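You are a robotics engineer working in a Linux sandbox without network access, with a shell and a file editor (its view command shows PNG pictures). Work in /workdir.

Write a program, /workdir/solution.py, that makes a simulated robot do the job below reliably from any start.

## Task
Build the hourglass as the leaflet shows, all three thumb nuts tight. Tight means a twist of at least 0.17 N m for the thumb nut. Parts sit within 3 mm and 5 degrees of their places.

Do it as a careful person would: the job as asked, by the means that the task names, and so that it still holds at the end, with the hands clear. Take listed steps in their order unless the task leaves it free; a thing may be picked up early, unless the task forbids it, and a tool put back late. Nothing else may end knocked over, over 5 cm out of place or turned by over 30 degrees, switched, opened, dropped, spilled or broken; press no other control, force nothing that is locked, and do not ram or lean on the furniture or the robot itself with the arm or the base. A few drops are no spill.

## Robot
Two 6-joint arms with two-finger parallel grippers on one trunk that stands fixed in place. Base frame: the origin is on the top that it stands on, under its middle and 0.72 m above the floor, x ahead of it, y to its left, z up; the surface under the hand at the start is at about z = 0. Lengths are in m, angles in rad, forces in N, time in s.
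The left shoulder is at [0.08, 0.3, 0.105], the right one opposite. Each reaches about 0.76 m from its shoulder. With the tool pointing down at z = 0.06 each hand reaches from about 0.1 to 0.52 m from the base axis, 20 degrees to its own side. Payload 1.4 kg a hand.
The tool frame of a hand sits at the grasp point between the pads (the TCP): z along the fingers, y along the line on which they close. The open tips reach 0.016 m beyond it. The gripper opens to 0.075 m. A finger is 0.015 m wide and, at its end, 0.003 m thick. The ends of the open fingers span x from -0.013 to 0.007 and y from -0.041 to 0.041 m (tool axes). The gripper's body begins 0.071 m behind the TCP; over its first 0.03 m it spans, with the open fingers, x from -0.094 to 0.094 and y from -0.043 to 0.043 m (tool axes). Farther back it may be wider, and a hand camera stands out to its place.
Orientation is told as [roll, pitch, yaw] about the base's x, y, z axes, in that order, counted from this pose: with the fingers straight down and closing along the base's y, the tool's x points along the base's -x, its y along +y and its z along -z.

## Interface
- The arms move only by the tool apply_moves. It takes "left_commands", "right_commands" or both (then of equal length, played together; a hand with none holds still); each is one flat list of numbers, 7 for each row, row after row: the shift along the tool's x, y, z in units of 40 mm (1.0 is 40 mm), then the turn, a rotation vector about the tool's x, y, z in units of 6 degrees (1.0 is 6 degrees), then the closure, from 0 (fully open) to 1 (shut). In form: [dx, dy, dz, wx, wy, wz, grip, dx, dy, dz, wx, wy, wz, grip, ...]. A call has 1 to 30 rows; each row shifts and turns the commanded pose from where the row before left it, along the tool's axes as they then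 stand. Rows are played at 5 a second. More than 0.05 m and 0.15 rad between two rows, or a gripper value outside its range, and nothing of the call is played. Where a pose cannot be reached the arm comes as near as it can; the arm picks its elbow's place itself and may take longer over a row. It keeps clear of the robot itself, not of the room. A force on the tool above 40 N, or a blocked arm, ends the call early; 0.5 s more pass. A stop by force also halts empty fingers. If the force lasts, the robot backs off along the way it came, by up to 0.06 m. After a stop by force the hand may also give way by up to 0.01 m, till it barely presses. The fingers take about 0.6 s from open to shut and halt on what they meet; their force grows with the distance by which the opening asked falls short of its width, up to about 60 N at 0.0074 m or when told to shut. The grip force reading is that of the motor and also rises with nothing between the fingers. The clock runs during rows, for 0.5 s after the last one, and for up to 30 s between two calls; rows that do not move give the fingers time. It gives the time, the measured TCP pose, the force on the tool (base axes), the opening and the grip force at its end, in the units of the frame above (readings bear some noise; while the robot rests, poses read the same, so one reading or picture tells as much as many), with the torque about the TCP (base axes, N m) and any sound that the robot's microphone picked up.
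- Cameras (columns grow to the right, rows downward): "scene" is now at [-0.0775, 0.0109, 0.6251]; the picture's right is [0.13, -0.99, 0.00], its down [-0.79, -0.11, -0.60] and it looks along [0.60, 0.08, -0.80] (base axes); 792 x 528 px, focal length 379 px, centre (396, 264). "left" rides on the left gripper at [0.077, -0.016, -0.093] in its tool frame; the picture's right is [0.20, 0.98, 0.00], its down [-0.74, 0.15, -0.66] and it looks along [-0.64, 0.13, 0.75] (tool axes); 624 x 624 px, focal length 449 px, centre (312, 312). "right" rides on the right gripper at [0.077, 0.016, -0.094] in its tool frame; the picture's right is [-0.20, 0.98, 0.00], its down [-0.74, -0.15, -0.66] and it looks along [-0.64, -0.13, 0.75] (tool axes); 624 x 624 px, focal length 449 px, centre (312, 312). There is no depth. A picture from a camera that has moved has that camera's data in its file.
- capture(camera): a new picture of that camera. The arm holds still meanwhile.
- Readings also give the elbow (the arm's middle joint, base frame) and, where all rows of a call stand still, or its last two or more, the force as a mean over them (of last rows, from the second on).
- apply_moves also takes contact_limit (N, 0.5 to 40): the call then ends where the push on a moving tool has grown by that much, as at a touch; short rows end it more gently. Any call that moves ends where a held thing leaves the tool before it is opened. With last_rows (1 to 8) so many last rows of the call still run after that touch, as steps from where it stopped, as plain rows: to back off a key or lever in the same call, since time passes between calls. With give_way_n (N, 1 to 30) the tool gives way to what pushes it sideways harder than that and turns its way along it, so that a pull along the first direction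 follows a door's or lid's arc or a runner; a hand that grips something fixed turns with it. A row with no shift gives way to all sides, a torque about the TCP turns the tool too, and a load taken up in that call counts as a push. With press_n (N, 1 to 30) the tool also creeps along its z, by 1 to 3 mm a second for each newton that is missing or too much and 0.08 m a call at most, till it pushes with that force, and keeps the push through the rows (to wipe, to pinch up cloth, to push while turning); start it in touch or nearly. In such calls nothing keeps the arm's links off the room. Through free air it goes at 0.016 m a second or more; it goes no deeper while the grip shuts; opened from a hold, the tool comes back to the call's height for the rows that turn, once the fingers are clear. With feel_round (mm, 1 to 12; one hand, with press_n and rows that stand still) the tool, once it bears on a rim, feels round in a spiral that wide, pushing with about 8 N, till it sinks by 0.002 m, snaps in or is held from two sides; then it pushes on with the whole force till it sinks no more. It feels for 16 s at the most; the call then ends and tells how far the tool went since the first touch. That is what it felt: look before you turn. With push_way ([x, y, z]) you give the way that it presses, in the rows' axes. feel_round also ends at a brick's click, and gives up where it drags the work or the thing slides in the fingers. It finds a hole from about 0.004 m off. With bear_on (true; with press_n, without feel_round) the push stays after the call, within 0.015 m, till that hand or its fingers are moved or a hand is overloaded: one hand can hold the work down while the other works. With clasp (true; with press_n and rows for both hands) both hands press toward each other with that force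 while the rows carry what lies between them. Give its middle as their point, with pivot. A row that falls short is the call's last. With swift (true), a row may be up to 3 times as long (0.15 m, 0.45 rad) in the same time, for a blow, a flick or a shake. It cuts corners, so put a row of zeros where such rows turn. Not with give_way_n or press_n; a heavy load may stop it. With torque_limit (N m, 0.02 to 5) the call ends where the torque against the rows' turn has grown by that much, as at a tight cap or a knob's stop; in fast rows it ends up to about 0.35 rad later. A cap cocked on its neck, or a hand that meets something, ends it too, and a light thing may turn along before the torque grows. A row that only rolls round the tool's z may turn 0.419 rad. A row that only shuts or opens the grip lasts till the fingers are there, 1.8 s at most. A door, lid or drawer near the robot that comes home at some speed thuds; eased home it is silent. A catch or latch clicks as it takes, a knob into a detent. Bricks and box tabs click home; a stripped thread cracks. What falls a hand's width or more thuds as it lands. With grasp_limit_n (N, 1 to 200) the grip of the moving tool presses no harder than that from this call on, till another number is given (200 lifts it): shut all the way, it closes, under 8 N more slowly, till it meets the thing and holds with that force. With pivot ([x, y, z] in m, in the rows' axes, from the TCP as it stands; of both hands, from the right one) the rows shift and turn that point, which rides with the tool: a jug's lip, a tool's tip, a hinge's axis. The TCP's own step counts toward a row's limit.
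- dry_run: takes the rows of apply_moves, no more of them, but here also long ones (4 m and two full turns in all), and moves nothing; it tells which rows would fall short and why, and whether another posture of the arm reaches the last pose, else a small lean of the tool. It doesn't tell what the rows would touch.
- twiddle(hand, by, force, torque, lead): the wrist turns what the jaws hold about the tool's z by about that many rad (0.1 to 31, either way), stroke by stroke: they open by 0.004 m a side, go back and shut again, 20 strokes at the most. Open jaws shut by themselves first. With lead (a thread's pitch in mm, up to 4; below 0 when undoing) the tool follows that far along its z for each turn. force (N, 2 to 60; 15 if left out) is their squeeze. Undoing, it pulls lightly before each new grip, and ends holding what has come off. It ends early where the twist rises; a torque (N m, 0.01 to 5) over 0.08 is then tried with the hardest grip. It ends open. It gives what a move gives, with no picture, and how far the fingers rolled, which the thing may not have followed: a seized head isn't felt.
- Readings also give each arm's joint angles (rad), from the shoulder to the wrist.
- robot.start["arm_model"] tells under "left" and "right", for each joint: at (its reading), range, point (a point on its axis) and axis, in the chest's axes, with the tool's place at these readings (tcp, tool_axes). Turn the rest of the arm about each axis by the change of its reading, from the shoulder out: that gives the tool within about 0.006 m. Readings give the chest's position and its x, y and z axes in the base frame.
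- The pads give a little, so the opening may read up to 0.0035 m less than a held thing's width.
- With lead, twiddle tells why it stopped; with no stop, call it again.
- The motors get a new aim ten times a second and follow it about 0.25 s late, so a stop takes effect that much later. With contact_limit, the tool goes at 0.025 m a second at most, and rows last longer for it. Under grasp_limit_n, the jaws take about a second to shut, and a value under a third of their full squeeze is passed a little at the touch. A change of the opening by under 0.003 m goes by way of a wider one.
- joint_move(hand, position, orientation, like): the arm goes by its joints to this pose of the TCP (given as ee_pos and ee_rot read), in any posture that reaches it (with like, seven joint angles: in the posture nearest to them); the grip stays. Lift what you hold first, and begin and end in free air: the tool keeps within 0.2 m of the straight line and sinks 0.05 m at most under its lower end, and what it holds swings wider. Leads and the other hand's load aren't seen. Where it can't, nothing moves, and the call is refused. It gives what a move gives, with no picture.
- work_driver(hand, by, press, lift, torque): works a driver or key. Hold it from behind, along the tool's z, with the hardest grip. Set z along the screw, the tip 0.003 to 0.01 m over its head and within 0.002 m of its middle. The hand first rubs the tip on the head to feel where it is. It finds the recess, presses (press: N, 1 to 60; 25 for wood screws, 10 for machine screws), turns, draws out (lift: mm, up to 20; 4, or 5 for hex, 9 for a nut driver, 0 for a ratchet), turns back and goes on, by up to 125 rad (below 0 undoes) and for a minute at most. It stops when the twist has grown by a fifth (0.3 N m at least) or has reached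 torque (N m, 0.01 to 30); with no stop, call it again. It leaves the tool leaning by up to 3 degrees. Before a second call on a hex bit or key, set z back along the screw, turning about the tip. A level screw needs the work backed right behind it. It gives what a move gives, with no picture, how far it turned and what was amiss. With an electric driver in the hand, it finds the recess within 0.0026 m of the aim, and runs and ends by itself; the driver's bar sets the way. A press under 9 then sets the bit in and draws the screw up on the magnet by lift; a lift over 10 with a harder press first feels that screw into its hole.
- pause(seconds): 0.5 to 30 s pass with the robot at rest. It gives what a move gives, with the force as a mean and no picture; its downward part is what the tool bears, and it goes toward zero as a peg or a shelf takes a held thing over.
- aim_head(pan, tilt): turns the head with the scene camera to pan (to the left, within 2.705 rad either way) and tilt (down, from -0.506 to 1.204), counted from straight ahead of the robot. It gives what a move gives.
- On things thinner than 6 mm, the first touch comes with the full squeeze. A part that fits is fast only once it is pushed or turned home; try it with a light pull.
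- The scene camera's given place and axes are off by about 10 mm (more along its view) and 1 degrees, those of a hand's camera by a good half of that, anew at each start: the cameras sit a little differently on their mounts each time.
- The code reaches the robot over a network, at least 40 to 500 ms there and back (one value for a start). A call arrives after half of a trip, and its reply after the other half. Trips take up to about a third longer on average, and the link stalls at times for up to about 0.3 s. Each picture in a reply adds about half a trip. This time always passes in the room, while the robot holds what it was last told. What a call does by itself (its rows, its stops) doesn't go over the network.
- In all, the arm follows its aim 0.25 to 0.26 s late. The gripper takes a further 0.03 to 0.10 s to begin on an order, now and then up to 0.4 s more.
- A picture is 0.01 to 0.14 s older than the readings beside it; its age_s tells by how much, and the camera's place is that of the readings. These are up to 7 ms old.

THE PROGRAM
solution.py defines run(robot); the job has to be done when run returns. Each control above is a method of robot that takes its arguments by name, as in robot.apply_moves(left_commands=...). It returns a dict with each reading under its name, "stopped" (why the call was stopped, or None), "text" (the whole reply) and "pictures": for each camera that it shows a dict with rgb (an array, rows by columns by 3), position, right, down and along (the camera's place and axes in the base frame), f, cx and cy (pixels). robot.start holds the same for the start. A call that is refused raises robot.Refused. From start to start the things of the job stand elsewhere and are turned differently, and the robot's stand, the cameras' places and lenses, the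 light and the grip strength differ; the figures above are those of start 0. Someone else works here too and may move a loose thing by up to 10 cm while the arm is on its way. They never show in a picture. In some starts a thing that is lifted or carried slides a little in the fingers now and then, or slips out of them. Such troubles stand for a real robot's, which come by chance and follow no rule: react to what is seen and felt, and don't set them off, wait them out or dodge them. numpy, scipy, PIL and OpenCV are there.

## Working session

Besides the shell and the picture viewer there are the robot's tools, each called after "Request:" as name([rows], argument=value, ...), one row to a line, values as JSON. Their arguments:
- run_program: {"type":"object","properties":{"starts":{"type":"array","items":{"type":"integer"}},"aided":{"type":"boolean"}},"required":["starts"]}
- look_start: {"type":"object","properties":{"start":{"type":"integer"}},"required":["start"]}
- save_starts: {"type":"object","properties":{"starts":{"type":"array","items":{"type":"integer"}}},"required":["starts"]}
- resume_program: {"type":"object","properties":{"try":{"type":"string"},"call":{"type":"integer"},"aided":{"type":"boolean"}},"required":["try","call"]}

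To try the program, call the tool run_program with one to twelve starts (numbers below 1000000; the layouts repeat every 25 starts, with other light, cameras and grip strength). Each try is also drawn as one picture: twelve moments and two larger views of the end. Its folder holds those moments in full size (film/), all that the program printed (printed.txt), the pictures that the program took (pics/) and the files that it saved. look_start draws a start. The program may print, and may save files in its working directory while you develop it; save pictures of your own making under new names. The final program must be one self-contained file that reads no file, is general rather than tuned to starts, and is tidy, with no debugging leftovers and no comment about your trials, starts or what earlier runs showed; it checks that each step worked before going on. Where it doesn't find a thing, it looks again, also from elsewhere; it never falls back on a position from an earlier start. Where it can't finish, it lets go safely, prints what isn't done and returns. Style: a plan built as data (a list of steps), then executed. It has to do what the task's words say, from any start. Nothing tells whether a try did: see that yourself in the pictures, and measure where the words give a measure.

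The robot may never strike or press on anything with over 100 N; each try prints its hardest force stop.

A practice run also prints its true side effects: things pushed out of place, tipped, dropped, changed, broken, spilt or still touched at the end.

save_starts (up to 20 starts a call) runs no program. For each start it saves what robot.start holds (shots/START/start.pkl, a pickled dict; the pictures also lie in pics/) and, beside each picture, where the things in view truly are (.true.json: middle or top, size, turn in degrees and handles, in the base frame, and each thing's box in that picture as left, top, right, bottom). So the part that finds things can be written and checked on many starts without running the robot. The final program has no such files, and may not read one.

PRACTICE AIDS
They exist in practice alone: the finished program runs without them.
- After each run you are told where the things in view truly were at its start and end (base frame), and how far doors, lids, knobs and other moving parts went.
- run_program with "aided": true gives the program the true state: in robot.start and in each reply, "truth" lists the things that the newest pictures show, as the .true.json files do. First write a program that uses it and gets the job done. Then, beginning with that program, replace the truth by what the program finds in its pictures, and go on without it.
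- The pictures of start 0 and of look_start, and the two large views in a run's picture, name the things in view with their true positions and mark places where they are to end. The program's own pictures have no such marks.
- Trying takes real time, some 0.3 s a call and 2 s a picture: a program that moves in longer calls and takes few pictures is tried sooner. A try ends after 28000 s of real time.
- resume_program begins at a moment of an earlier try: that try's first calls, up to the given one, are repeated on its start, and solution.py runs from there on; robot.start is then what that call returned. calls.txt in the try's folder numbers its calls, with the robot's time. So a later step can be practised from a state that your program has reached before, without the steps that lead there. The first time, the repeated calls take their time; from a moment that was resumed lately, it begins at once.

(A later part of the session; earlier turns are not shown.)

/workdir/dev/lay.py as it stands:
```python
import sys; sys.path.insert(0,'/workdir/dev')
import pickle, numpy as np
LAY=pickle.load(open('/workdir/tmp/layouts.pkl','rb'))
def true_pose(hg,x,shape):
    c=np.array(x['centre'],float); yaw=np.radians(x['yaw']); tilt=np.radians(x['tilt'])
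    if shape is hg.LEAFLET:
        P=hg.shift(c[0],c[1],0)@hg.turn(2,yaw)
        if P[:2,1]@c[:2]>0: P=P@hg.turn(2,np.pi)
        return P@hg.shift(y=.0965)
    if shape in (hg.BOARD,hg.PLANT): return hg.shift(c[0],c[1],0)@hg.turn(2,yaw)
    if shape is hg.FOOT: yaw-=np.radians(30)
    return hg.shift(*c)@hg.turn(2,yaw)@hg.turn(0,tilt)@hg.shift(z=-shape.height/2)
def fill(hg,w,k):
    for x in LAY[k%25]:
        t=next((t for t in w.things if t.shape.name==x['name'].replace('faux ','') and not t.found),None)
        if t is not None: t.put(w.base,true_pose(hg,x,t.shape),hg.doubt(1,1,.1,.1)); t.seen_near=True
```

```bash
cd /workdir; cat src/92_skills* src/95_plan*
```

```text
# ------------------------------------------------------------------ skills

LINE_UP_GAP = 4 * MM
# Where to aim when a part has not gone on, along and across the camera's view.
SECOND_TRIES = np.array([(0, 0), (1, 0), (-1, 0), (2, 0), (-2, 0), (0.5, 1), (0.5, -1), (-1, 1),
                         (-1, -1), (3, 0), (-3, 0), (2, 1), (2, -1)]) * MM
TIGHT = 0.17   # N m
LIGHT_GRIP, HARD_GRIP = 20, 58   # N

class Builder:
    """The skills that the steps of the plan call on."""

    def __init__(self, robot):
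        self.world = World(robot)
        self.movers = {side: Mover(self.world, arm) for side, arm in self.world.arms.items()}
        self.scout = Scout(self.world, self.movers)
        self.grip = None

    def holder(self):
        return next((mover for mover in self.movers.values() if mover.arm.held), None)

    def lift_hands(self, _):
        self.scout.lift_hands()

    def survey(self, _):
        self.scout.survey()

    # Taking hold

    def fetch(self, seat):
        """Ends with a part in a hand, held so that it can be fitted; gives that hand's mover."""
        for _ in range(5):
            mover = self.holder() or self.pick_up(seat)
            if self.grip.fits and np.isfinite(self.landing(mover, seat).cost):
                return mover
            self.grip.penalty += self.grip.fits
            places = Places(self.world, mover.arm.held)
            self.set_down(mover, places, places.onward(seat)[1])
        raise Trouble(f"the {seat.shape.name} can't be brought into a grip that serves")

    def spare_parts(self, shape):
        """The parts to choose from; one that lies amiss on the foot comes before all others."""
        world = self.world
        if not world.loose(shape):
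            self.scout.search(shape)
        return [part for part in world.loose(shape) if part.parent is world.foot] or world.loose(shape)

    def pick_up(self, seat):
        world, parts = self.world, self.spare_parts(seat.shape)
        for margin, by_table in itertools.product((SCENERY_MARGIN, 0.0, -10 * MM), (False, True)):
            with world.keeping_from_scenery(margin):
                pick = choose_pick(world, parts, seat, by_table)
                if np.isfinite(pick.cost):
                    mover = self.movers[pick.arm.side]
                    self.take(mover, pick.part, pick.grip, pick.approach)
                    return mover
        place, eyes = parts[0].middle, []
        for _ in range(2):
            self.scout.view(self.scout.nearest(place), place, 0.25, parts[0], eyes)
            self.scout.comb(SEARCH_ORDER)
        raise Trouble(f"no {seat.shape.name} can be taken as it lies")

    def take(self, mover, part, grip, approach):
        world, arm = self.world, mover.arm
        self.scout.ready(mover)
        if not part.found:
            raise Trouble(f"the {part.shape.name} was not where it had been seen")
        mover.travel(approach.postures[0], grip.opening)
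        tool = turn(Z, approach.spin) @ grip.tool
        for height in (18 * MM, 0.0):
            self.sight(mover, part)
            room = Room(world, arm, grip.opening, touched=[part])
            way = shift(z=np.linspace(height + 20 * MM, 0, 4)) @ part.pose @ tool
            postures, spare = arm.solve(way)
            if (spare.min() < 0 or room.clearance(postures).min() < -2 * MM
                    or norm((way[0, :3, 3] - arm.pose[:3, 3])[:2]) > 15 * MM):
                raise Trouble(f"the {part.shape.name} lies otherwise than it seemed")
            goal = shift(z=height) @ part.pose @ tool
            mover.glide(shift(z=1.5 * MM) @ goal, GENTLE if height else SLOW)
            mover.settle(goal, goal[:3, 3], tolerance(2.5, 2 + height / 4, 5, 8))
        world.look(arm.side, [part])
        goal = part.pose @ tool
        mover.settle(goal, goal[:3, 3], tolerance(1.6, 1.2, 4, 6))
        mover.shut(grip.force)
        if abs(arm.gap - grip.width) > 5 * MM:
            mover.open_to(grip.opening)
            part.loosen(3 * part.leeway())
            raise Trouble(f"the fingers did not close on the {part.shape.name}")
        lift = 40 * MM
        if part.parent is world.foot and part.shape in (COLLAR, COLUMN, TOP):
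            lift = ROD_TOP + 12 * MM - part.local[2, 3]
        self.note_hold(arm, part, inverse(tool))
        self.grip = grip
        mover.glide(shift(z=lift) @ arm.pose, GENTLE / 2)
        self.check_hold(mover)

    @staticmethod
    def note_hold(arm, part, meant):
        """The jaws have centred the part between them and squared it to their pads."""
        part.attach(arm)
        part.loosen(part.leeway() * [0.5, 12, 0.5, 4, 0.7, 4])
        square = np.r_[0, 0, 0, unit(cross(part.local[:3, 2], np.eye(3)[Y]))]
        centred = twist_about(PAD - part.local[:3, 3])[Y]
        part.measure(arm, meant, np.outer(square, square) / DEG ** 2
                     + np.outer(centred, centred) / (0.5 * MM) ** 2)
        arm.held = part

    def sight(self, mover, part):
        """Makes sure with the hand's camera that a loose part is still there."""
        world = self.world
        world.look(mover.arm.side)
        if not world.sees(part):
            back = mover.arm.joints
            self.scout.view(mover, part.middle, 0.25, part)
            if world.sees(part):
                mover.travel(back)
        if not world.sees(part):
            place = part.middle
            world.forget(part)
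            self.scout.comb([part.shape], [part.shape], around=place)
            if not part.found:
                mover.withdraw()
                self.scout.search(part.shape, place)
            raise Trouble(f"the {part.shape.name} was not where it had been seen")
        self.scout.comb(SEARCH_ORDER)

    def has_slipped(self, arm):
        return arm.held and arm.gap < self.grip.width / 2 + 2 * MM

    def check_hold(self, mover, others=None):
        """Makes sure that the part is still in the fingers, and sees how it sits in them."""
        arm, part = mover.arm, mover.arm.held
        if self.has_slipped(arm):
            raise Trouble(f"the {part.shape.name} has slipped out of the fingers")
        part.loosen(0.1 * part.leeway())
        self.world.look(arm.side, others and [*others, part])

    def set_down(self, mover, places, onward=0.0):
        """Puts the held part on the table, at the place from which it is best to go on."""
        world, arm, part = self.world, mover.arm, mover.arm.held
        costs = places.reaching(arm, part.local, self.grip.opening) + np.reshape(onward, (-1, 1))
        if np.isinf(costs.min(initial=np.inf)):
            raise Trouble(f"there is no place to set the {part.shape.name} down")
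        place = places.poses[np.unravel_index(costs.argmin(), costs.shape)]
        mover.travel(arm.solve(shift(z=HOVER) @ place @ inverse(part.local))[0])
        for height in (10 * MM, 0.0):
            self.check_hold(mover)
            goal = shift(z=height) @ place @ inverse(part.local)
            mover.glide(shift(z=2 * MM) @ goal, GENTLE / 2)
            mover.settle(goal, place[:3, 3], tolerance(6, 1 + height / 4, 2, 20))
        mover.open_to(self.grip.opening)
        arm.held = None
        place[:2, 3] = part.pose[:2, 3]
        part.put(world.base, place, doubt(4, 0.3, 0.3, 6))
        mover.withdraw()
        self.scout.view(mover, part.middle, 0.25, part)
        self.sight(mover, part)

    # Putting in place

    def place_of(self, seat):
        """The seat's pose, in line with the part that it mates with."""
        pose = self.world.foot.pose @ seat.pose
        for mate in self.world.assembly():
            if mate.shape is seat.mate:
                pose[:2, 3] = (mate.pose @ shift(z=mate.shape.height))[:2, 3]
        return pose

    def landing(self, mover, seat):
        arm, part = mover.arm, mover.arm.held
        return cheapest(seat_approaches(self.world, arm, part, part.local, arm.gap + 8 * MM, seat,
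                                        seat_spins(part.shape), -0.02))

    def bring(self, mover, seat):
        """Carries the held part to the seat and lowers it there."""
        world, part = self.world, mover.arm.held
        approach, foot_was = self.landing(mover, seat), world.foot.pose
        mover.travel(approach.postures[0])
        self.check_hold(mover)
        if not world.sees(world.foot):
            self.scout.glance(world.foot.middle)
        if world.foot.misses or norm((world.foot.pose - foot_was)[:3, 3]) > 8 * MM:
            self.scout.comb([FOOT])
            raise Trouble("the foot is not where it had been seen")

        def tools(way, place):
            shifts = shift(*world.foot.pose[:3, :3] @ np.reshape(way, (-1, 3)).T)
            return shifts @ place @ turn(Z, approach.spin) @ inverse(part.local)

        over = seat.entry + LINE_UP_GAP
        before = approach.way[approach.way[:, 2] > over + 3 * MM]
        mover.glide(tools(np.vstack([before, UP * (over + MM)]), self.place_of(seat)), GENTLE / 2)
        if seat.entry:
            self.enter(mover, seat, approach.spin)
        if seat.shape is NUT:
            return
        end, place = approach.way[-1] + UP * MM, world.foot.pose @ seat.pose
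        if seat.mate:
            goal = tools(UP * self.height_over(part, seat), place)[0]
            mover.settle(goal, part.pose[:3, 3], tolerance(0.7, 2, 2, 20))
        if self.height_over(part, seat) > end[2] + 1.5 * MM:
            mover.glide(tools(end, place), GENTLE / 2, free=False)

    def height_over(self, part, seat):
        return (part.pose - self.place_of(seat))[2, 3]

    def enter(self, mover, seat, spin):
        """Lines the part up over its rod or hole and dips it, until it goes on."""
        arm, part = mover.arm, mover.arm.held

        def sink(depth, pace):
            """Lowers it by the shoulder alone; gives how far it is below the entry."""
            way = self.height_over(part, seat) - seat.entry + depth
            mover.follow(arm.joints + [[0, way / fall, 0, 0, 0, 0]], pace, free=False)
            return seat.entry - self.height_over(part, seat)

        enough = 3.5 * MM if seat.shape is NUT else 6 * MM
        for aside in SECOND_TRIES:
            fall = self.line_up(mover, seat, spin, aside)
            for depth, least in np.array([(6, 1.0), (10, 3.0), (13, 6.0)]) * MM:
                sunk = sink(depth, SLOW / 2)
                LOG('dip', aside, depth, sunk, mover.lag())
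                if sunk > enough and self.is_on(mover, seat, enough - 1.5 * MM):
                    if not seat.mate:
                        self.note_threaded(part, seat)
                    return
                if not least < sunk < enough:
                    break
            sink(-LINE_UP_GAP - 2 * MM, SLOW)
        raise Trouble(f"the {part.shape.name} doesn't go on")

    def is_on(self, mover, seat, depth):
        """Looks whether the held part has gone on so deep, and not slid in the fingers or past."""
        self.check_hold(mover, self.world.assembly())
        off = (mover.arm.held.pose - self.place_of(seat))[:3, 3]
        LOG('is_on', off * 1000, (seat.entry - off[2]) * 1000)
        return off[2] < seat.entry - depth and norm(off[:2]) < 5 * MM

    def note_threaded(self, part, seat):
        """A part on its rods can't be far from their line."""
        pose = part.pose_in(self.world.foot)
        pose[:2, 3] = seat.pose[:2, 3]
        part.measure(self.world.foot, pose, np.diag([1, 1, 0, 0, 0, 0]) / (0.7 * MM) ** 2)

    def line_up(self, mover, seat, spin, aside):
        """Puts the part on the arc by which the shoulder alone will lower it into place.

        Gives how far it falls for each radian of the shoulder.
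        """
        world, arm, part = self.world, mover.arm, mover.arm.held
        for tries_left in reversed(range(5)):
            self.check_hold(mover, world.assembly())
            mouth = shift(z=seat.entry) @ self.place_of(seat) @ turn(Z, spin)
            arc = (twist_about(mouth[:3, 3]) @ arm.twists)[:3, 1]
            view = unit((mouth - arm.camera.pose)[:3, 3] * [1, 1, 0])
            goal = shift(*arc / arc[2] * LINE_UP_GAP + aside @ [view, cross(UP, view)]) @ mouth
            along_arc = np.eye(6)
            along_arc[:2, 2] = -arc[:2] / arc[2]
            scale = tolerance(0.4, 2.5, 4, 0.5 if part.shape is TOP else 15) @ along_arc
            if not tries_left or norm(scale @ twist_to(goal, part.pose)) < 1.3:
                return -arc[2]
            if lean(inverse(goal) @ part.pose) > 3 * DEG:
                mover.glide(shift(z=2 * MM) @ goal @ inverse(part.local), SLOW)
            mover.settle(goal @ inverse(part.local), goal[:3, 3], scale)

    def release(self, mover, seat):
        """Lets the part go where it is; it should come to rest on the seat."""
        world, part = self.world, mover.arm.held
        mover.open_to(min(self.grip.width + 12 * MM, self.grip.opening))
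        self.suppose_seated(mover.arm, seat)
        mover.withdraw()
        return part

    def suppose_seated(self, arm, seat):
        """The part has left the hand over the seat."""
        part, foot = arm.held, self.world.foot
        was, arm.held = part.pose_in(foot), None
        rest = turn(Z, heading(was[:3, 0]))
        rest[:3, 3] = *was[:2, 3], NUT_START if seat.shape is NUT else seat.pose[2, 3]
        if seat.shape in (COLLAR, COLUMN, NUT):
            rest[:2, 3] = seat.pose[:2, 3]
        part.put(foot, rest, doubt(1.2, 1.5, 1.2, 1))

    def locate(self, part, seat=None):
        """Looks at a part on the foot; from elsewhere too, unless it is seen on its seat."""
        world, mover = self.world, self.scout.nearest(part.middle)
        eyes, seen = [mover.arm.camera.pose[:3, 3]], False
        world.look(mover.arm.side)
        for tries_left in reversed(range(4)):
            seen |= world.sees(part)
            if seen and (seat is None or self.sits(part, seat)):
                return
            if tries_left:
                self.scout.view(mover, part.middle, 0.2, part, eyes)
        if seen:
            raise Trouble(f"the {part.shape.name} doesn't sit right")
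        place = part.middle
        world.forget(part)
        self.scout.search(part.shape, place)
        raise Trouble(f"the {part.shape.name} has not stayed in its place")

    @staticmethod
    def sits(part, seat):
        off = twist_to(part.local, seat.pose)
        slack = NUT_START - NUT_LEVEL if part.shape is NUT else 0
        return (norm(off[:2]) < 2.8 * MM and -2.5 * MM < off[2] < 2.5 * MM + slack
                and lean(part.local) < 4 * DEG)

    def occupant(self, seat):
        """The part that is thought to be on the seat, if any."""
        return next((part for part in self.world.all_of(seat.shape)
                     if part.found and part.parent is self.world.foot and self.sits(part, seat)), None)

    def fit(self, seat):
        """Fetches a part, puts it on its seat and checks it there."""
        part = self.occupant(seat)
        if part is None:
            mover = self.fetch(seat)
            self.bring(mover, seat)
            part = self.release(mover, seat)
        self.locate(part, seat)
        part.fitted = True
        return part

    # The cork ring in the recess

    def slide_in(self, seat):
        """Sets a cork ring down on the foot and slides it into the recess.

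        The hand is too wide to hold the ring over the recess, between the rods.
        """
        world = self.world
        ring = next((cork for cork in world.loose(CORK) if cork.parent is world.foot), None)
        if ring is None:
            gap = min((in_gap(rod) for rod in RODS), key=self.cost_of_gap)
            mover = self.fetch(gap)
            self.bring(mover, gap)
            ring = self.release(mover, gap)
        for _ in range(8):
            self.locate(ring)
            if self.sits(ring, seat):
                ring.fitted = True
                return
            self.push(ring, self.place_of(seat)[:3, 3])
        raise Trouble("the cork ring doesn't drop into the recess")

    def cost_of_gap(self, gap):
        """How hard it is to set a cork ring down in this gap and to push it on from there."""
        world, mover = self.world, self.holder()
        cost = min(pushes(world, arm, world.foot, self.place_of(gap)[:3, 3], world.foot.middle)[0]
                   for arm in world.arms.values())
        if mover:
            return cost + min(self.landing(mover, gap).cost, 50)
        return cost + min(choose_pick(world, self.spare_parts(CORK), gap).cost, 50)

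    def push(self, ring, goal):
        """Pushes a ring on the foot a stretch toward the goal."""
        world, start = self.world, ring.pose[:3, 3]
        options = {mover: pushes(world, mover.arm, ring, start, goal)
                   for mover in self.movers.values()}
        mover = min(options, key=lambda mover: options[mover][0])
        cost, tool = options[mover]
        if np.isinf(cost):
            raise Trouble("the fingers can't get behind the cork ring")
        self.scout.ready(mover)
        arm, way, left = mover.arm, unit((goal - start) * [1, 1, 0]), norm((goal - start)[:2])
        length = left + 4 * MM if left < 20 * MM else min(left - 12 * MM, 21 * MM)
        behind = shift(*-4 * MM * way) @ tool
        off = twist_to(behind, arm.pose)
        if norm(off[:3]) > 15 * MM or norm(off[3:]) > 0.15:
            mover.withdraw()
            above = shift(*-10 * MM * way + 18 * MM * UP) @ behind
            mover.travel(arm.solve(above)[0], 0.0)
            world.look(arm.side)
        mover.glide(shift(z=MM) @ behind, SLOW)
        mover.settle(behind, behind[:3, 3], tolerance(1.0, 1.0, 4, 4))
        mover.glide(shift(*length * way) @ tool, SLOW / 2)
        moved = np.clip(dot((arm.pose - tool)[:3, 3], way), 0, left)
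        rest = shift(*moved * way) @ ring.pose
        rest[2, 3] = RECESS_FLOOR + 2 * MM if left - moved < 4 * MM else FOOT_HEIGHT
        ring.put(world.foot, inverse(world.foot.pose) @ shift(*rest[:3, 3]),
                 doubt(2.5, 2.5, 4) if left - moved < 8 * MM else doubt(2.5, 0.3, 0.3))
        mover.glide(shift(*-4 * MM * way) @ arm.pose, SLOW)

    # The marble top

    def cover(self, seat):
        """Puts the top on the rods, and presses it down if it hangs on the upper cork ring."""
        world, top = self.world, self.world.top
        if not (top.found and top.parent is world.foot and self.height_over(top, seat) < 19 * MM):
            mover = self.fetch(seat)
            self.bring(mover, seat)
            self.release(mover, seat)
        for _ in range(3):
            self.locate(top)
            if self.height_over(top, seat) < 1.5 * MM and lean(top.local) < 1.5 * DEG:
                break
            self.press_down(top)
        self.fit(seat)

    def press_down(self, top):
        arm, tool = choose_press(self.world, top)
        mover = self.movers[arm.side]
        self.scout.ready(mover)
        mover.travel(arm.solve(shift(z=25 * MM) @ tool)[0], 0.0)
        rubbing = shift(*(circle(6) * 2 * MM - 14 * MM * UP).T) @ tool
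        mover.glide([tool, *rubbing, shift(z=25 * MM) @ tool], SLOW, free=False)
        for part in [top, *self.world.all_of(CORK), self.world.bulb]:
            part.loosen(2 * part.leeway())

    # The thumb nuts

    def screw_on(self, seat):
        """Sets a thumb nut on its rod and turns it down with a light grip, which then slips."""
        nut, turned_low = self.fit(seat), 0.0
        for mover, tools in self.holds(nut, seat, LIGHT_GRIP, turns=9):
            stopped = self.wring(mover, tools, GENTLE, torque_limit=0.22)
            if nut.local[2, 3] < NUT_LEVEL + 1.5 * MM:
                turned_low += len(tools) * STROKE_STEP
                if stopped or turned_low > 1.3 * 2 * np.pi:
                    break
        self.leave(nut, seat)

    def tighten(self, seat):
        """Turns a nut with a hard grip, a little at a time, until it is well over tight.

        Either the motors read such a twist for several steps, or the hourglass begins
        to turn on the table, which takes about 0.3 N m.
        """
        world, nut = self.world, self.fit(seat)
        foot_was, excess = world.foot.pose, 0.0
        for mover, tools in self.holds(nut, seat, HARD_GRIP, turns=3):
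            for tool in tools[1::2]:
                self.wring(mover, tool, SLOW / 2)
                excess = max(0.0, excess + mover.twist() - TIGHT)
                world.foot.loosen(twist_about((world.foot.pose - nut.pose)[:3, 3]) * doubt(0.5, 0, 0, 2))
                world.look(mover.arm.side, [world.top] + world.assembly())
                LOG('tight', mover.twist(), excess, np.degrees(twist_to(world.foot.pose, foot_was)[5]), mover.lag() * STIFFNESS)
                if excess > 0.25 or twist_to(world.foot.pose, foot_was)[5] < -4 * DEG:
                    return self.leave(nut, seat)

    def holds(self, nut, seat, force, turns):
        """Takes a new hold of a nut for each stroke.

        Yields the mover, and the tool's poses that turn the nut clockwise from there.
        """
        world = self.world
        arm, grip, spins = choose_stroke(world, nut)
        mover = self.movers[arm.side]
        self.scout.ready(mover)

        def tools(spins, lift=0.0):
            place = (world.foot.pose @ seat.pose)[:2, 3]
            return shift(*place, max(nut.pose[2, 3], NUT_LEVEL) + lift) @ turn(Z, spins) @ grip.tool

        postures, spare = arm.solve(tools(spins, 30 * MM))
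        mover.travel(postures[(spare + 0.1 * spins).argmax()], grip.opening)
        for _ in range(int(turns * 2 * np.pi / (spins[0] - spins[-1]))):
            turned = wrap(spins[0] - heading(arm.pose[:3, 1]) + np.pi / 2 - 2) + 2
            mover.glide(tools(spins[0] - np.linspace(turned, 0, 12)[1:], 4 * MM), FAST)
            nut.loosen(doubt(0.1, 0.4, 0.2))
            world.foot.loosen(0.3 * world.foot.leeway())
            world.look(arm.side, [world.foot, world.top, nut])
            if world.top.misses > 1:
                raise Trouble("the hourglass is not where it had been seen")
            mover.glide(tools(spins[0]), SLOW)
            mover.settle(tools(spins[0]), nut.middle, tolerance(1.2, 1.2, 4, 8))
            mover.shut(force)
            if abs(arm.gap - grip.width) > 4 * MM:
                mover.open_to(grip.opening)
                raise Trouble("the fingers did not close on the thumb nut")
            yield mover, tools(spins[1:], -0.5 * MM)
            LOG('stroke', nut.local[2, 3], mover.twist(), arm.gap)
            mover.open_to(grip.opening)
        raise Trouble("the thumb nut doesn't come to a stop")

    @staticmethod
    def wring(mover, tools, pace, **options):
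        """Turns the hand on a nut; gives whether the nut has stopped it."""
        try:
            mover.glide(tools, pace, free=False, **options)
        except Stopped as stop:
            if "torque" not in str(stop) and "left the tool" not in str(stop):
                raise
            return "torque" in str(stop)
        return False

    def leave(self, nut, seat):
        self.scout.at_work.open_to(STROKE_GRIPS[0].opening)
        self.scout.at_work.withdraw()
        self.locate(nut, seat)

    # When something has gone wrong

    def recover(self, seat):
        """Gets the hands out of the way, and finds what has slipped from them or been moved."""
        world, lost = self.world, None
        for mover in self.movers.values():
            arm, part = mover.arm, mover.arm.held
            over_seat = part and world.foot.found and norm(
                (part.pose - self.place_of(seat))[:2, 3]) < 4 * MM
            if self.has_slipped(arm) and over_seat:
                self.suppose_seated(arm, seat)
            elif self.has_slipped(arm):
                arm.held, lost = None, (part.shape, part.middle)
                world.forget(part)
            elif over_seat and self.height_over(part, seat) < seat.entry + 10 * MM:
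                rise = seat.entry + 12 * MM - self.height_over(part, seat)
                mover.glide(shift(z=rise) @ arm.pose, SLOW, free=False)
            if not arm.held and mover.closure == 1:
                mover.open_to(arm.gap + 14 * MM)
            if mover not in self.scout.parked:
                mover.withdraw()
        if lost:
            self.scout.search(*lost)
        if self.scout.calibrated and not world.foot.found:
            self.scout.search(FOOT)

    def let_go(self):
        """Sets down what is held and folds the arms away."""
        mover = self.holder()
        if mover:
            with contextlib.suppress(Trouble):
                self.set_down(mover, Places(self.world, mover.arm.held))
        for mover in self.movers.values():
            with contextlib.suppress(Trouble):
                self.scout.park(mover)
# -------------------------------------------------------------------- plan

TRIES = 9


@dataclass
class Step:
    title: str
    skill: object
    seat: Seat = None


def for_each_rod(title, skill, shape, level):
    return [Step(f"{title} {rod + 1}", skill, on_rod(shape, rod, level)) for rod in range(3)]


PLAN = [
    Step("lift the hands clear", Builder.lift_hands),
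    Step("find the parts", Builder.survey),
    Step("lay a cork ring in the foot's recess", Builder.slide_in,
         between_rods(CORK, RECESS_FLOOR, 5 * MM)),
    Step("stand the bulb in the ring", Builder.fit,
         between_rods(BULB, BULB_LEVEL, 11 * MM, mate=CORK)),
    Step("put the other cork ring on the bulb", Builder.fit,
         from_above(CORK, 0, 0, UPPER_RING_LEVEL, 10 * MM, mate=BULB)),
    *for_each_rod("put a collar on rod", Builder.fit, COLLAR, FOOT_HEIGHT),
    *for_each_rod("put a column on rod", Builder.fit, COLUMN, COLUMN_LEVEL),
    Step("put the marble top on", Builder.cover,
         from_above(TOP, 0, 0, TOP_LEVEL, ROD_TOP - TOP_LEVEL)),
    *for_each_rod("screw a thumb nut onto rod", Builder.screw_on, NUT, NUT_LEVEL),
    *for_each_rod("tighten the thumb nut on rod", Builder.tighten, NUT, NUT_LEVEL),
]


def attempt(builder, step):
    """Does the step, again after a trouble; raises the last trouble if no try works."""
    for tries_left in reversed(range(TRIES)):
        try:
            return step.skill(builder, step.seat)
        except Trouble as trouble:
            if not tries_left:
                raise
            print(f"  {trouble}; trying again")
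            with contextlib.suppress(Trouble):
                builder.recover(step.seat)


def run(robot):
    builder, pending = Builder(robot), list(PLAN)
    try:
        while pending:
            attempt(builder, pending[0])
            pending.pop(0)
        print("The hourglass is built.")
    except (Trouble, robot.Refused) as trouble:
        print(f"Stopped: {trouble}. Not done: {'; '.join(step.title for step in pending)}.")
    builder.let_go()
```

```bash
cd /workdir; cat dev/mock.py dev/mocks.sh dev/harness.py dev/t.sh
```

```text
"""kinematic mock of the robot with ideal vision: logic checks only.  python3 dev/mock.py layout"""
import sys, os; sys.path.insert(0,'/workdir/dev')
import harness, numpy as np
from lay import LAY, true_pose
k=int(sys.argv[1]); d='/workdir/tmp/mock/%d'%k; os.system('rm -rf '+d); os.makedirs(d); os.chdir(d)
hg=harness.load(); from hg import *
import pickle
rng=np.random.default_rng(k+int(os.environ.get('SEED',0)))
class T:
    def __init__(s,shape,pose): s.shape,s.pose=shape,pose; s.on=None
class A: pass
class Mock:
    class Refused(Exception): pass
    def __init__(s):
        st=pickle.load(open('/workdir/shots/%d/start.pkl'%k,'rb')); s.t=0
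        s.things=[T(sh,true_pose(hg,x,sh)) for x in LAY[k%25] for sh in set(INVENTORY) if sh.name==x['name'].replace('faux ','')]
        for sh in (BOARD,):
            pass
        s.foot=next(t for t in s.things if t.shape is FOOT); s.arms={}; s.w=World(type('R',(),{'start':st}))
        for side,a in s.w.arms.items():
            m=s.arms[side]=A(); m.a=a; m.motors=a.motors.copy(); m.cmd=a.tool_at(a.motors); m.bias=rng.normal(size=6)*OFFSET_DOUBT*.8; m.gap=.075; m.held=None; m.loaded=False
            m.cam=nudge(a.mount,rng.normal(size=6)*doubt(4,4,.3,.3)); m.fr=FRICTION*rng.uniform(.7,1.3,6)
        s.cam0=st['pictures']['scene']; s.pan0,s.tilt0=s.pan,s.tilt=st['head pan, tilt']; s.camerr=rng.normal(size=6)*doubt(5,10,.5,.5); s.worst={}
        s.start=s.reply('scene')
    def tool(s,m): return m.a.tool_at(m.motors+m.bias)
    def reply(s,eye=None):
        r={'stopped':None,'time_s':s.t,'text':'','pictures':{}}
        for side,m in s.arms.items():
            P=m.a.tool_at(m.motors); R=(P@inverse(POINT_DOWN))[:3,:3]
            r.update({side+'_ee_pos':P[:3,3].tolist(),side+'_ee_rot':[np.arctan2(R[2,1],R[2,2]),-np.arcsin(R[2,0]),np.arctan2(R[1,0],R[0,0])],side+'_finger_gap':m.gap,
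                      side+'_ft_torque':[0,0,0],side+'_wrist_force':[0,0,0],side+'_joint angles':[0]*7})
        r['truth']=[{'name':t.shape.name,'centre':(t.pose@shift(z=t.shape.height/2))[:3,3],'yaw':0,'tilt':np.degrees(lean(t.pose))} for t in s.things if t.shape not in SCENERY]
        if eye:
            if eye=='scene':
                c=s.cam0; P=camera_pose(c['position'],[c['right'],c['down'],c['along']]); H=lambda p,t:shift(-.04,0,.6)@turn(Z,p)@turn(Y,t)
                P=H(s.pan,s.tilt)@inverse(H(s.pan0,s.tilt0))@P; s.eye=P@nudge(np.eye(4),s.camerr); f,W,Hh=379,792,528
            else: m=s.arms[eye]; P=m.a.tool_at(m.motors)@m.a.mount; s.eye=s.tool(m)@m.cam; f,W,Hh=449,624,624; s.hand=m
            r['pictures'][eye]=dict(position=P[:3,3],right=P[:3,0],down=P[:3,1],along=P[:3,2],f=f,cx=W/2,cy=Hh/2,size=(W,Hh))
        return r
    def capture(s,camera): s.t+=.4; return s.reply(camera)
    def aim_head(s,pan,tilt): s.pan,s.tilt=pan,tilt; s.t+=1; return s.reply()
    def joint_move(s,**kw): return s.reply()
    def dry_run(s,**kw):
        for side,m in s.arms.items():
            cmd=m.cmd
            for i,row in enumerate(np.reshape(kw.get(side+'_commands',[]),(-1,7))):
                cmd=cmd@nudge(np.eye(4),np.r_[row[:3]*.04,row[3:6]*6*DEG])
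                if m.a.guard_gaps(m.a.solve(cmd)[0][None])[0]<-.001: return {'stopped':None,side+' hand would fall short':'row %d'%(i+1)}
        return {'stopped':None}
    def pause(s,seconds): s.t+=seconds; return s.reply()
    def drop(s,t):
        L=inverse(s.foot.pose)@t.pose; xy=L[:2,3]; rod=RODS[norm(RODS-xy).argmin()]; z=0; upright=lean(t.pose)<.6
        if t.shape in (COLLAR,COLUMN,NUT) and norm(rod-xy)<.005: xy=rod; z={COLLAR:.018,COLUMN:.043,NUT:min(.179,t.pose[2,3]) if t.on else .179}[t.shape]; t.on=True
        elif norm(xy)<.005: xy=0*xy; z={CORK:.155 if L[2,3]>.1 else .013,BULB:.014,TOP:.161}[t.shape]
        elif norm(xy)<.067: z=.018
        if z==0 and not upright:
            c=(t.pose@shift(z=t.shape.height/2))[:3,3]; spy_log('MOCK lay',(c[2]-t.shape.radius)*1000,np.degrees(lean(t.pose)))
            t.pose=shift(c[0],c[1],t.shape.radius)@turn(Z,heading(t.pose[:3,2]))@turn(Y,np.pi/2)@shift(z=-t.shape.height/2)
        if upright:
            if abs(t.pose[2,3]-z)>.006: spy_log('MOCK fall %s %.0f mm'%(t.shape.name,(t.pose[2,3]-z)*1000))
            t.pose=s.foot.pose@shift(*xy,z)@turn(Z,heading(L[:3,0]))
    def apply_moves(s,**kw):
        s.t+=.9
        for side,m in s.arms.items():
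            for row in np.reshape(kw.get(side+'_commands',[]),(-1,7)):
                if norm(row[:3])*.04>.05 or norm(row[3:6])*6*DEG>.15: raise s.Refused('row too long')
                s.t+=.2; m.cmd=m.cmd@nudge(np.eye(4),np.r_[row[:3]*.04,row[3:6]*6*DEG]); aim,spare=m.a.solve(m.cmd)
                m.loaded=bool(m.held) and (m.loaded or norm(row[:6])>1e-3)
                if m.loaded and not m.held.on: aim=aim+m.a.torques_of(aim,[(TOOL,m.held.shape.mass*1.05,(m.inhand@shift(z=min(m.held.shape.height/2,.05)))[:3,3])])/STIFFNESS
                if spare<-.02: spy_log('MOCK unreachable',aim)
                m.motors=np.clip(m.motors,aim-m.fr*rng.uniform(.93,1.07,6),aim+m.fr*rng.uniform(.93,1.07,6)); tool=s.tool(m); gap=.075*(1-row[6])
                if m.held:
                    t=m.held
                    if t.shape is NUT and t.on:
                        spin=heading(tool[:3,1]); t.pose[2,3]=max(.173,t.pose[2,3]+wrap(spin-m.spin)/(2*np.pi)*MM); m.spin=spin
                        if t.pose[2,3]<=.173 and 'torque_limit' in kw:
                            m.cmd=m.a.tool_at(m.motors); return dict(s.reply(),stopped='torque')
                    else: t.pose=tool@m.inhand
                    if gap>m.gap+.001: s.drop(t); m.held=None
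                if not m.held:
                    if gap<m.gap-.001:
                        for t in s.things:
                            if t.shape in GRIPS:
                                w=GRIPS[t.shape][0].width; L=inverse(tool)@t.pose; pad=(inverse(L)@shift(*PAD))[:3,3]
                                if t.shape is BULB and pad[2]<.138: w=.056
                                off=norm(pad[:2])-(.0415 if t.shape is TOP else 0)
                                if gap<w<m.gap and abs(off)<.012 and -.002<pad[2]<t.shape.height+.008:
                                    if t.shape is not TOP and not (t.shape is NUT and t.on): t.pose=shift(*-tool[:3,1]*(L@shift(z=pad[2]))[1,3])@t.pose
                                    m.held=t; m.inhand=inverse(tool)@t.pose; m.gap=w-.001; m.spin=heading(tool[:3,1])
                    if not m.held: m.gap=gap
                if m.gap<.002:
                    for t in s.things:
                        if t.shape is CORK and abs(t.pose[2,3]-.018)<1e-4:
                            P=carry(tool,SHUT_FINGERS); v=(t.pose[:3,3]-P[P[:,2]<.03])[:,:2]
                            if len(v) and norm(v).min()<.02:
                                u=v[norm(v).argmin()]; t.pose[:2,3]+=unit(u)*(.02-norm(u))
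                                if norm((t.pose-s.foot.pose)[:2,3])<.003: t.pose[:3,3]=*s.foot.pose[:2,3],.013
                fr=link_frames(m.a.base,m.motors+m.bias)
                for t in s.things:
                    if t is m.held: continue
                    B=balls_of(t.shape,t.pose)
                    for name,link,local,solid in m.a.body(m.gap):
                        g=gap_to_balls(solid,(fr[link]@local)[None],B)[0]
                        if g<-.001 and not (name=='tip' and t.shape is not FOOT): spy_log('MOCK touch',name,t.shape.name,'%.1f'%(g*1000))
        return s.reply()
def spy_log(*a): hg.LOG(*a)
M=Mock()
def pic(s,shot): s.size=np.array(shot['size']); s.focal=shot['f']; s.centre=np.array([shot['cx'],shot['cy']])-.5
hg.Picture.__init__=pic; hg.World.learn_table_tone=lambda s:None
def aligned(t,pose):
    P=inverse(M.eye)@t.pose; per={FOOT:120*DEG,TOP:120*DEG,BOARD:np.pi,LEAFLET:2*np.pi}.get(t.shape); a=heading((inverse(P)@pose)[:3,0])
    return P@turn(Z,a if per is None else per*round(a/per))
def fit(s,pose,cov):
    if len(s.outline(pose)[0])<8: return Sighting(pose)
    C=[inverse(M.hand.cam)] if s.shape is OPEN_FINGERS else [aligned(t,pose) for t in M.things if t.shape is s.shape]
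    miss=Sighting(pose,s.outline(pose)[3],.1,0)
    if not C: return miss
    P=min(C,key=lambda P:norm((P-pose)[:3,3])); e=twist_to(P,pose)
    if e@np.linalg.solve(cov+np.diag(doubt(1,1,1,1)**2),e)>30: return miss
    pts,ac,b,shown=s.outline(P)
    if len(pts)<8: return Sighting(pose)
    R=s.sensitivity(P,pts,ac); w=np.minimum(1,s.shape.spacing*s.picture.focal/pts[:,2]/4)/.36; w*=min(1,130/w.sum()); I=R.T@(w[:,None]*R)
    return Sighting(P,shown,.85,.5,len(pts),I,.5*R.T@(np.sqrt(w)*rng.normal(size=len(w))))
hg.Matcher.fit=fit
def cand(s,shape,rests,table,tiles,size):
    out=[]
    for t in M.things:
        if t.shape is shape and len(tiles) and norm(tiles-t.pose[:2,3]).min()<size and not any(m.held is t for m in M.arms.values()):
            r=min(rests,key=lambda r:norm(r.pose[:3,2]-t.pose[:3,2]))
            if norm(r.pose[:3,2]-t.pose[:3,2])<.4 and t.pose[2,3]<.04: out.append((inverse(M.eye)@t.pose,r))
    return out
hg.World.candidates=cand
hg.TRIES=4
harness.run(M,hg,pics=False,steps=eval(sys.argv[2]) if len(sys.argv)>2 else None)
#!/bin/bash
cd /workdir; printf "%s\n" "$@" | xargs -P2 -I{} sh -c 'python3 dev/mock.py {} > tmp/mock_{}.txt 2>&1; echo {} $(cat tmp/mock_{}.txt | cut -c1-150) touch $(grep -c "MOCK touch" tmp/mock/{}/trace.txt)'
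"""development harness: tracing, checkpoints, truth comparison"""
import os; os.environ.setdefault('OMP_NUM_THREADS','1'); os.environ.setdefault('OPENBLAS_NUM_THREADS','1')
import sys, types, pickle, time, traceback, functools, io, linecache, builtins
sys.path.insert(0,'/workdir/dev')
import numpy as np, cv2
import build, draw
np.set_printoptions(precision=3,suppress=True,linewidth=220)
def load(src=None,path='hg_src.py'):
    src=src or build.source()
    if path: open(path,'w').write(src)
    hg=types.ModuleType('hg'); sys.modules['hg']=hg
    linecache.cache['hg.py']=(len(src),None,src.splitlines(True),'hg.py')
    exec(compile(src,'hg.py','exec'),hg.__dict__); hg.LOG=lambda *a:None; return hg
def shared(hg):
    return {k:v for k,v in vars(hg).items() if isinstance(v,hg.Shape)}
def dump(hg,obj,path,robot):
    ids={id(v):k for k,v in shared(hg).items()}
    class P(pickle.Pickler):
        def persistent_id(s,o):
            if o is robot: return 'robot'
            if isinstance(o,hg.Picture): return 'none'
            return ids.get(id(o))
    P(open(path,'wb')).dump(obj)
def undump(hg,path,robot=None):
    class U(pickle.Unpickler):
        def persistent_load(s,k): return robot if k=='robot' else None if k=='none' else getattr(hg,k)
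    return U(open(path,'rb')).load()
def short(a):
    if isinstance(a,np.ndarray):
        if a.shape==(4,4): return 'P'+str((a[:3,3]*1000).round(1))
        return str(a) if a.size<8 else 'arr%s'%(a.shape,)
    if hasattr(a,'cost'): return '<%.1f %s>'%(a.cost,'' if getattr(a,'grip',None) is None else '%s %s tilt %.0f'%(a.arm.side,(a.part.middle*1000).round(),np.degrees(np.arctan2(a.grip.tool[0,2],-a.grip.tool[2,2]))))
    if hasattr(a,'shape') and hasattr(a.shape,'name'): return a.shape.name.split()[-1]
    if hasattr(a,'name'): return a.name.split()[-1]
    if hasattr(a,'side'): return a.side
    if hasattr(a,'arm'): return a.arm.side
    if isinstance(a,(float,np.floating)): return '%.4g'%a
    if isinstance(a,(list,tuple)): return '['+','.join(short(x) for x in a[:6])+']'
    if isinstance(a,(int,str,bool,np.bool_,type(None))): return str(a)
    return type(a).__name__
class Spy:
    def __init__(s,robot,out):
        s.r=robot; s.start=robot.start; s.Refused=robot.Refused; s.n=0; s.t=robot.start['time_s']; s.out=out; s.depth=0
        s.truth=robot.start.get('truth'); s.pics=0; s.replies=open('replies.pkl','wb'); s.shot=None
    def log(s,*a): print('%4d %6.1f %s'%(s.n,s.t,' '*s.depth)+' '.join(x if isinstance(x,str) else short(x) for x in a),file=s.out,flush=True)
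    def __getattr__(s,name):
        f=getattr(s.r,name)
        def call(**kw):
            try: r=f(**kw)
            except s.Refused as e:
                s.log('REFUSED',name,str(e)[:300]); raise
            s.n+=1
            s.t=r.get('time_s',s.t); s.truth=r.get('truth',s.truth); s.last=r
            pickle.dump((s.n,name,kw,{k:v for k,v in r.items() if k!='pictures'}),s.replies); s.replies.flush()
            if r.get('stopped'): s.log('STOPPED',name,r['stopped'])
            for l in r.get('text','').split('\n'):
                if 'heard' in l or 'short' in l and 'row' in l: s.log('TEXT',l[:200])
            return r
        return call
TRACE={'Builder':None,'Scout':None,'Mover':['travel','settle','withdraw','shut','open_to','restart','glide'],'World':['forget']}
QUIET={'holder','fetch','ready','landing','cost_of_gap','check_hold','sight','fit','place_of','height_over','nearest','sits','occupant','has_slipped','spare_parts','make_way','likeliest_spot','suppose_seated','note_hold','comb','park','is_on','strokes'}
def instrument(hg,spy,pics=True):
    from lay import true_pose
    hg.LOG=spy.log
    hg.print=lambda *a:(spy.log('PRINT',*a), builtins.print(a[0][:160]) if not a[0].startswith('  ') else None)
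    def wrap(owner,name):
        f=getattr(owner,name); meth=isinstance(owner,type)
        @functools.wraps(f)
        def g(*a,**k):
            args=' '.join(short(x) for x in a[meth:]); leaf=meth and owner.__name__ in ('Mover','World') or not meth
            if not leaf: spy.log(name,args)
            spy.depth+=1; c=time.process_time(); n=spy.n; r='EXC'
            try:
                r=f(*a,**k); return r
            finally:
                spy.depth-=1
                if leaf: spy.log(name,args,'->',short(r),'calls %d cpu %.1f'%(spy.n-n,time.process_time()-c),*(['gap %.1f'%(a[0].arm.gap*1000)] if name=='shut' else []))
        setattr(owner,name,g)
    for cn,names in TRACE.items():
        c=getattr(hg,cn)
        for n in names or [n for n,v in vars(c).items() if isinstance(v,types.FunctionType) and n[0]!='_' and n not in QUIET]:
            if hasattr(c,n): wrap(c,n)
    for n in ('choose_pick','choose_stroke'):
        if hasattr(hg,n): wrap(hg,n)
    def err(w,t):
        T=[x for x in spy.truth or [] if x['name'].replace('faux ','')==t.shape.name]
        if not T: return ''
        m=t.middle; x=min(T,key=lambda x:np.linalg.norm(np.array(x['centre'])-m))
        if t.shape in hg.SCENERY: e=(t.pose[:3,3]-true_pose(hg,x,t.shape)[:3,3])*1000
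        else: e=(m-x['centre'])*1000
        return '(%.0f,%.0f,%.0f%s)'%(*e,' t%.0f/%.0f'%(np.degrees(hg.lean(t.pose)),x['tilt']) if x['tilt']>1.5 or hg.lean(t.pose)>.03 else '')
    take_in=hg.World.take_in; discover=hg.World.discover; observe=hg.World.observe; res={}
    def obs(w,t,*a):
        res[t]=r=observe(w,t,*a); return r
    hg.World.observe=obs
    def ti(w,eye,shot,things=None):
        res.clear(); c=time.process_time()
        if pics: dump(hg,(w,eye,{k:v for k,v in shot.items() if k!='rgb'},things),'st/%04d.pkl'%spy.n,spy); cv2.imwrite('st/%04d.png'%spy.n,shot['rgb'][:,:,::-1])
        take_in(w,eye,shot,things)
        spy.log('look',eye,'cpu %.1f'%(time.process_time()-c),*['%s%s%s'%('' if r else '!',short(t)[:4],err(w,t)) for t,r in res.items() if r is not None and t.found],
                *['held?'+err(w,a.held) for a in w.arms.values() if a.held and res.get(a.held,1) is None])
        if pics: cv2.imwrite('ov/%04d.jpg'%spy.n,draw.overlay(hg,w),[1,88])
    hg.World.take_in=ti
    def di(w,shape,*a,**k):
        was=set(w.found()); c=time.process_time(); discover(w,shape,*a,**k); new=[t for t in w.found() if t not in was]
        if new or time.process_time()-c>1: spy.log('discover',shape,*a,'cpu %.1f'%(time.process_time()-c),*['%s%s'%((t.middle*1000).round(),err(w,t)) for t in new])
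    hg.World.discover=di
    attempt=hg.attempt
    def at(builder,step):
        spy.builder=builder; k=next(i for i,s in enumerate(hg.FULL) if s is step)
        def act(b,seat):
            dump(hg,(builder,k,spy.n),'ck/%04d_%d.pkl'%(spy.n,k),spy); spy.log('=== step',k,step.title); spy.step=k
            return getattr(builder,step.skill.__name__)(seat)
        return attempt(builder,hg.Step(step.title,act,step.seat))
    hg.attempt=at; hg.FULL=list(hg.PLAN)
def run(robot,hg=None,pics=True,steps=None,after=None):
    hg=hg or load()
    for d in ('st','ov','ck'): os.makedirs(d,exist_ok=True)
    spy=Spy(robot,open('trace.txt','w')); instrument(hg,spy,pics); spy.step=-1
    if steps is not None: hg.PLAN=[hg.FULL[i] for i in steps]
    try:
        if robot.start['time_s']>1:
            b,k,spy.n=undump(hg,open('/workdir/dev/resume.txt').read().strip(),spy)
            hg.PLAN=[s for s in hg.PLAN if any(s is f for f in hg.FULL[k:])]
            hg.Builder.__new__=lambda c,*a:b; hg.Builder.__init__=lambda *a:None
        hg.run(spy)
        if after: after(hg,spy)
    except Exception:
        spy.log(traceback.format_exc()); print(traceback.format_exc()[-700:])
    n=sum('PRINT   ' in l for l in open('trace.txt'))
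    print('step',spy.step,'calls',spy.n,'t %.0f'%spy.t,'cpu %.0f'%time.process_time(),'retries',n)
#!/bin/bash
# t.sh run from to [grep]
awk -v a=$2 -v b=$3 '$1>=a && $1<=b' /workdir/runs/$1/trace.txt | grep -E "${4:-.}" | sed -E 's/ cpu [0-9.]+//; s/-> None//; s/arr\(6, 6\)//; s/  +/ /g; s/^ ?([0-9]+) [0-9.]+ /\1 /' | cut -c1-${W:-150}
```

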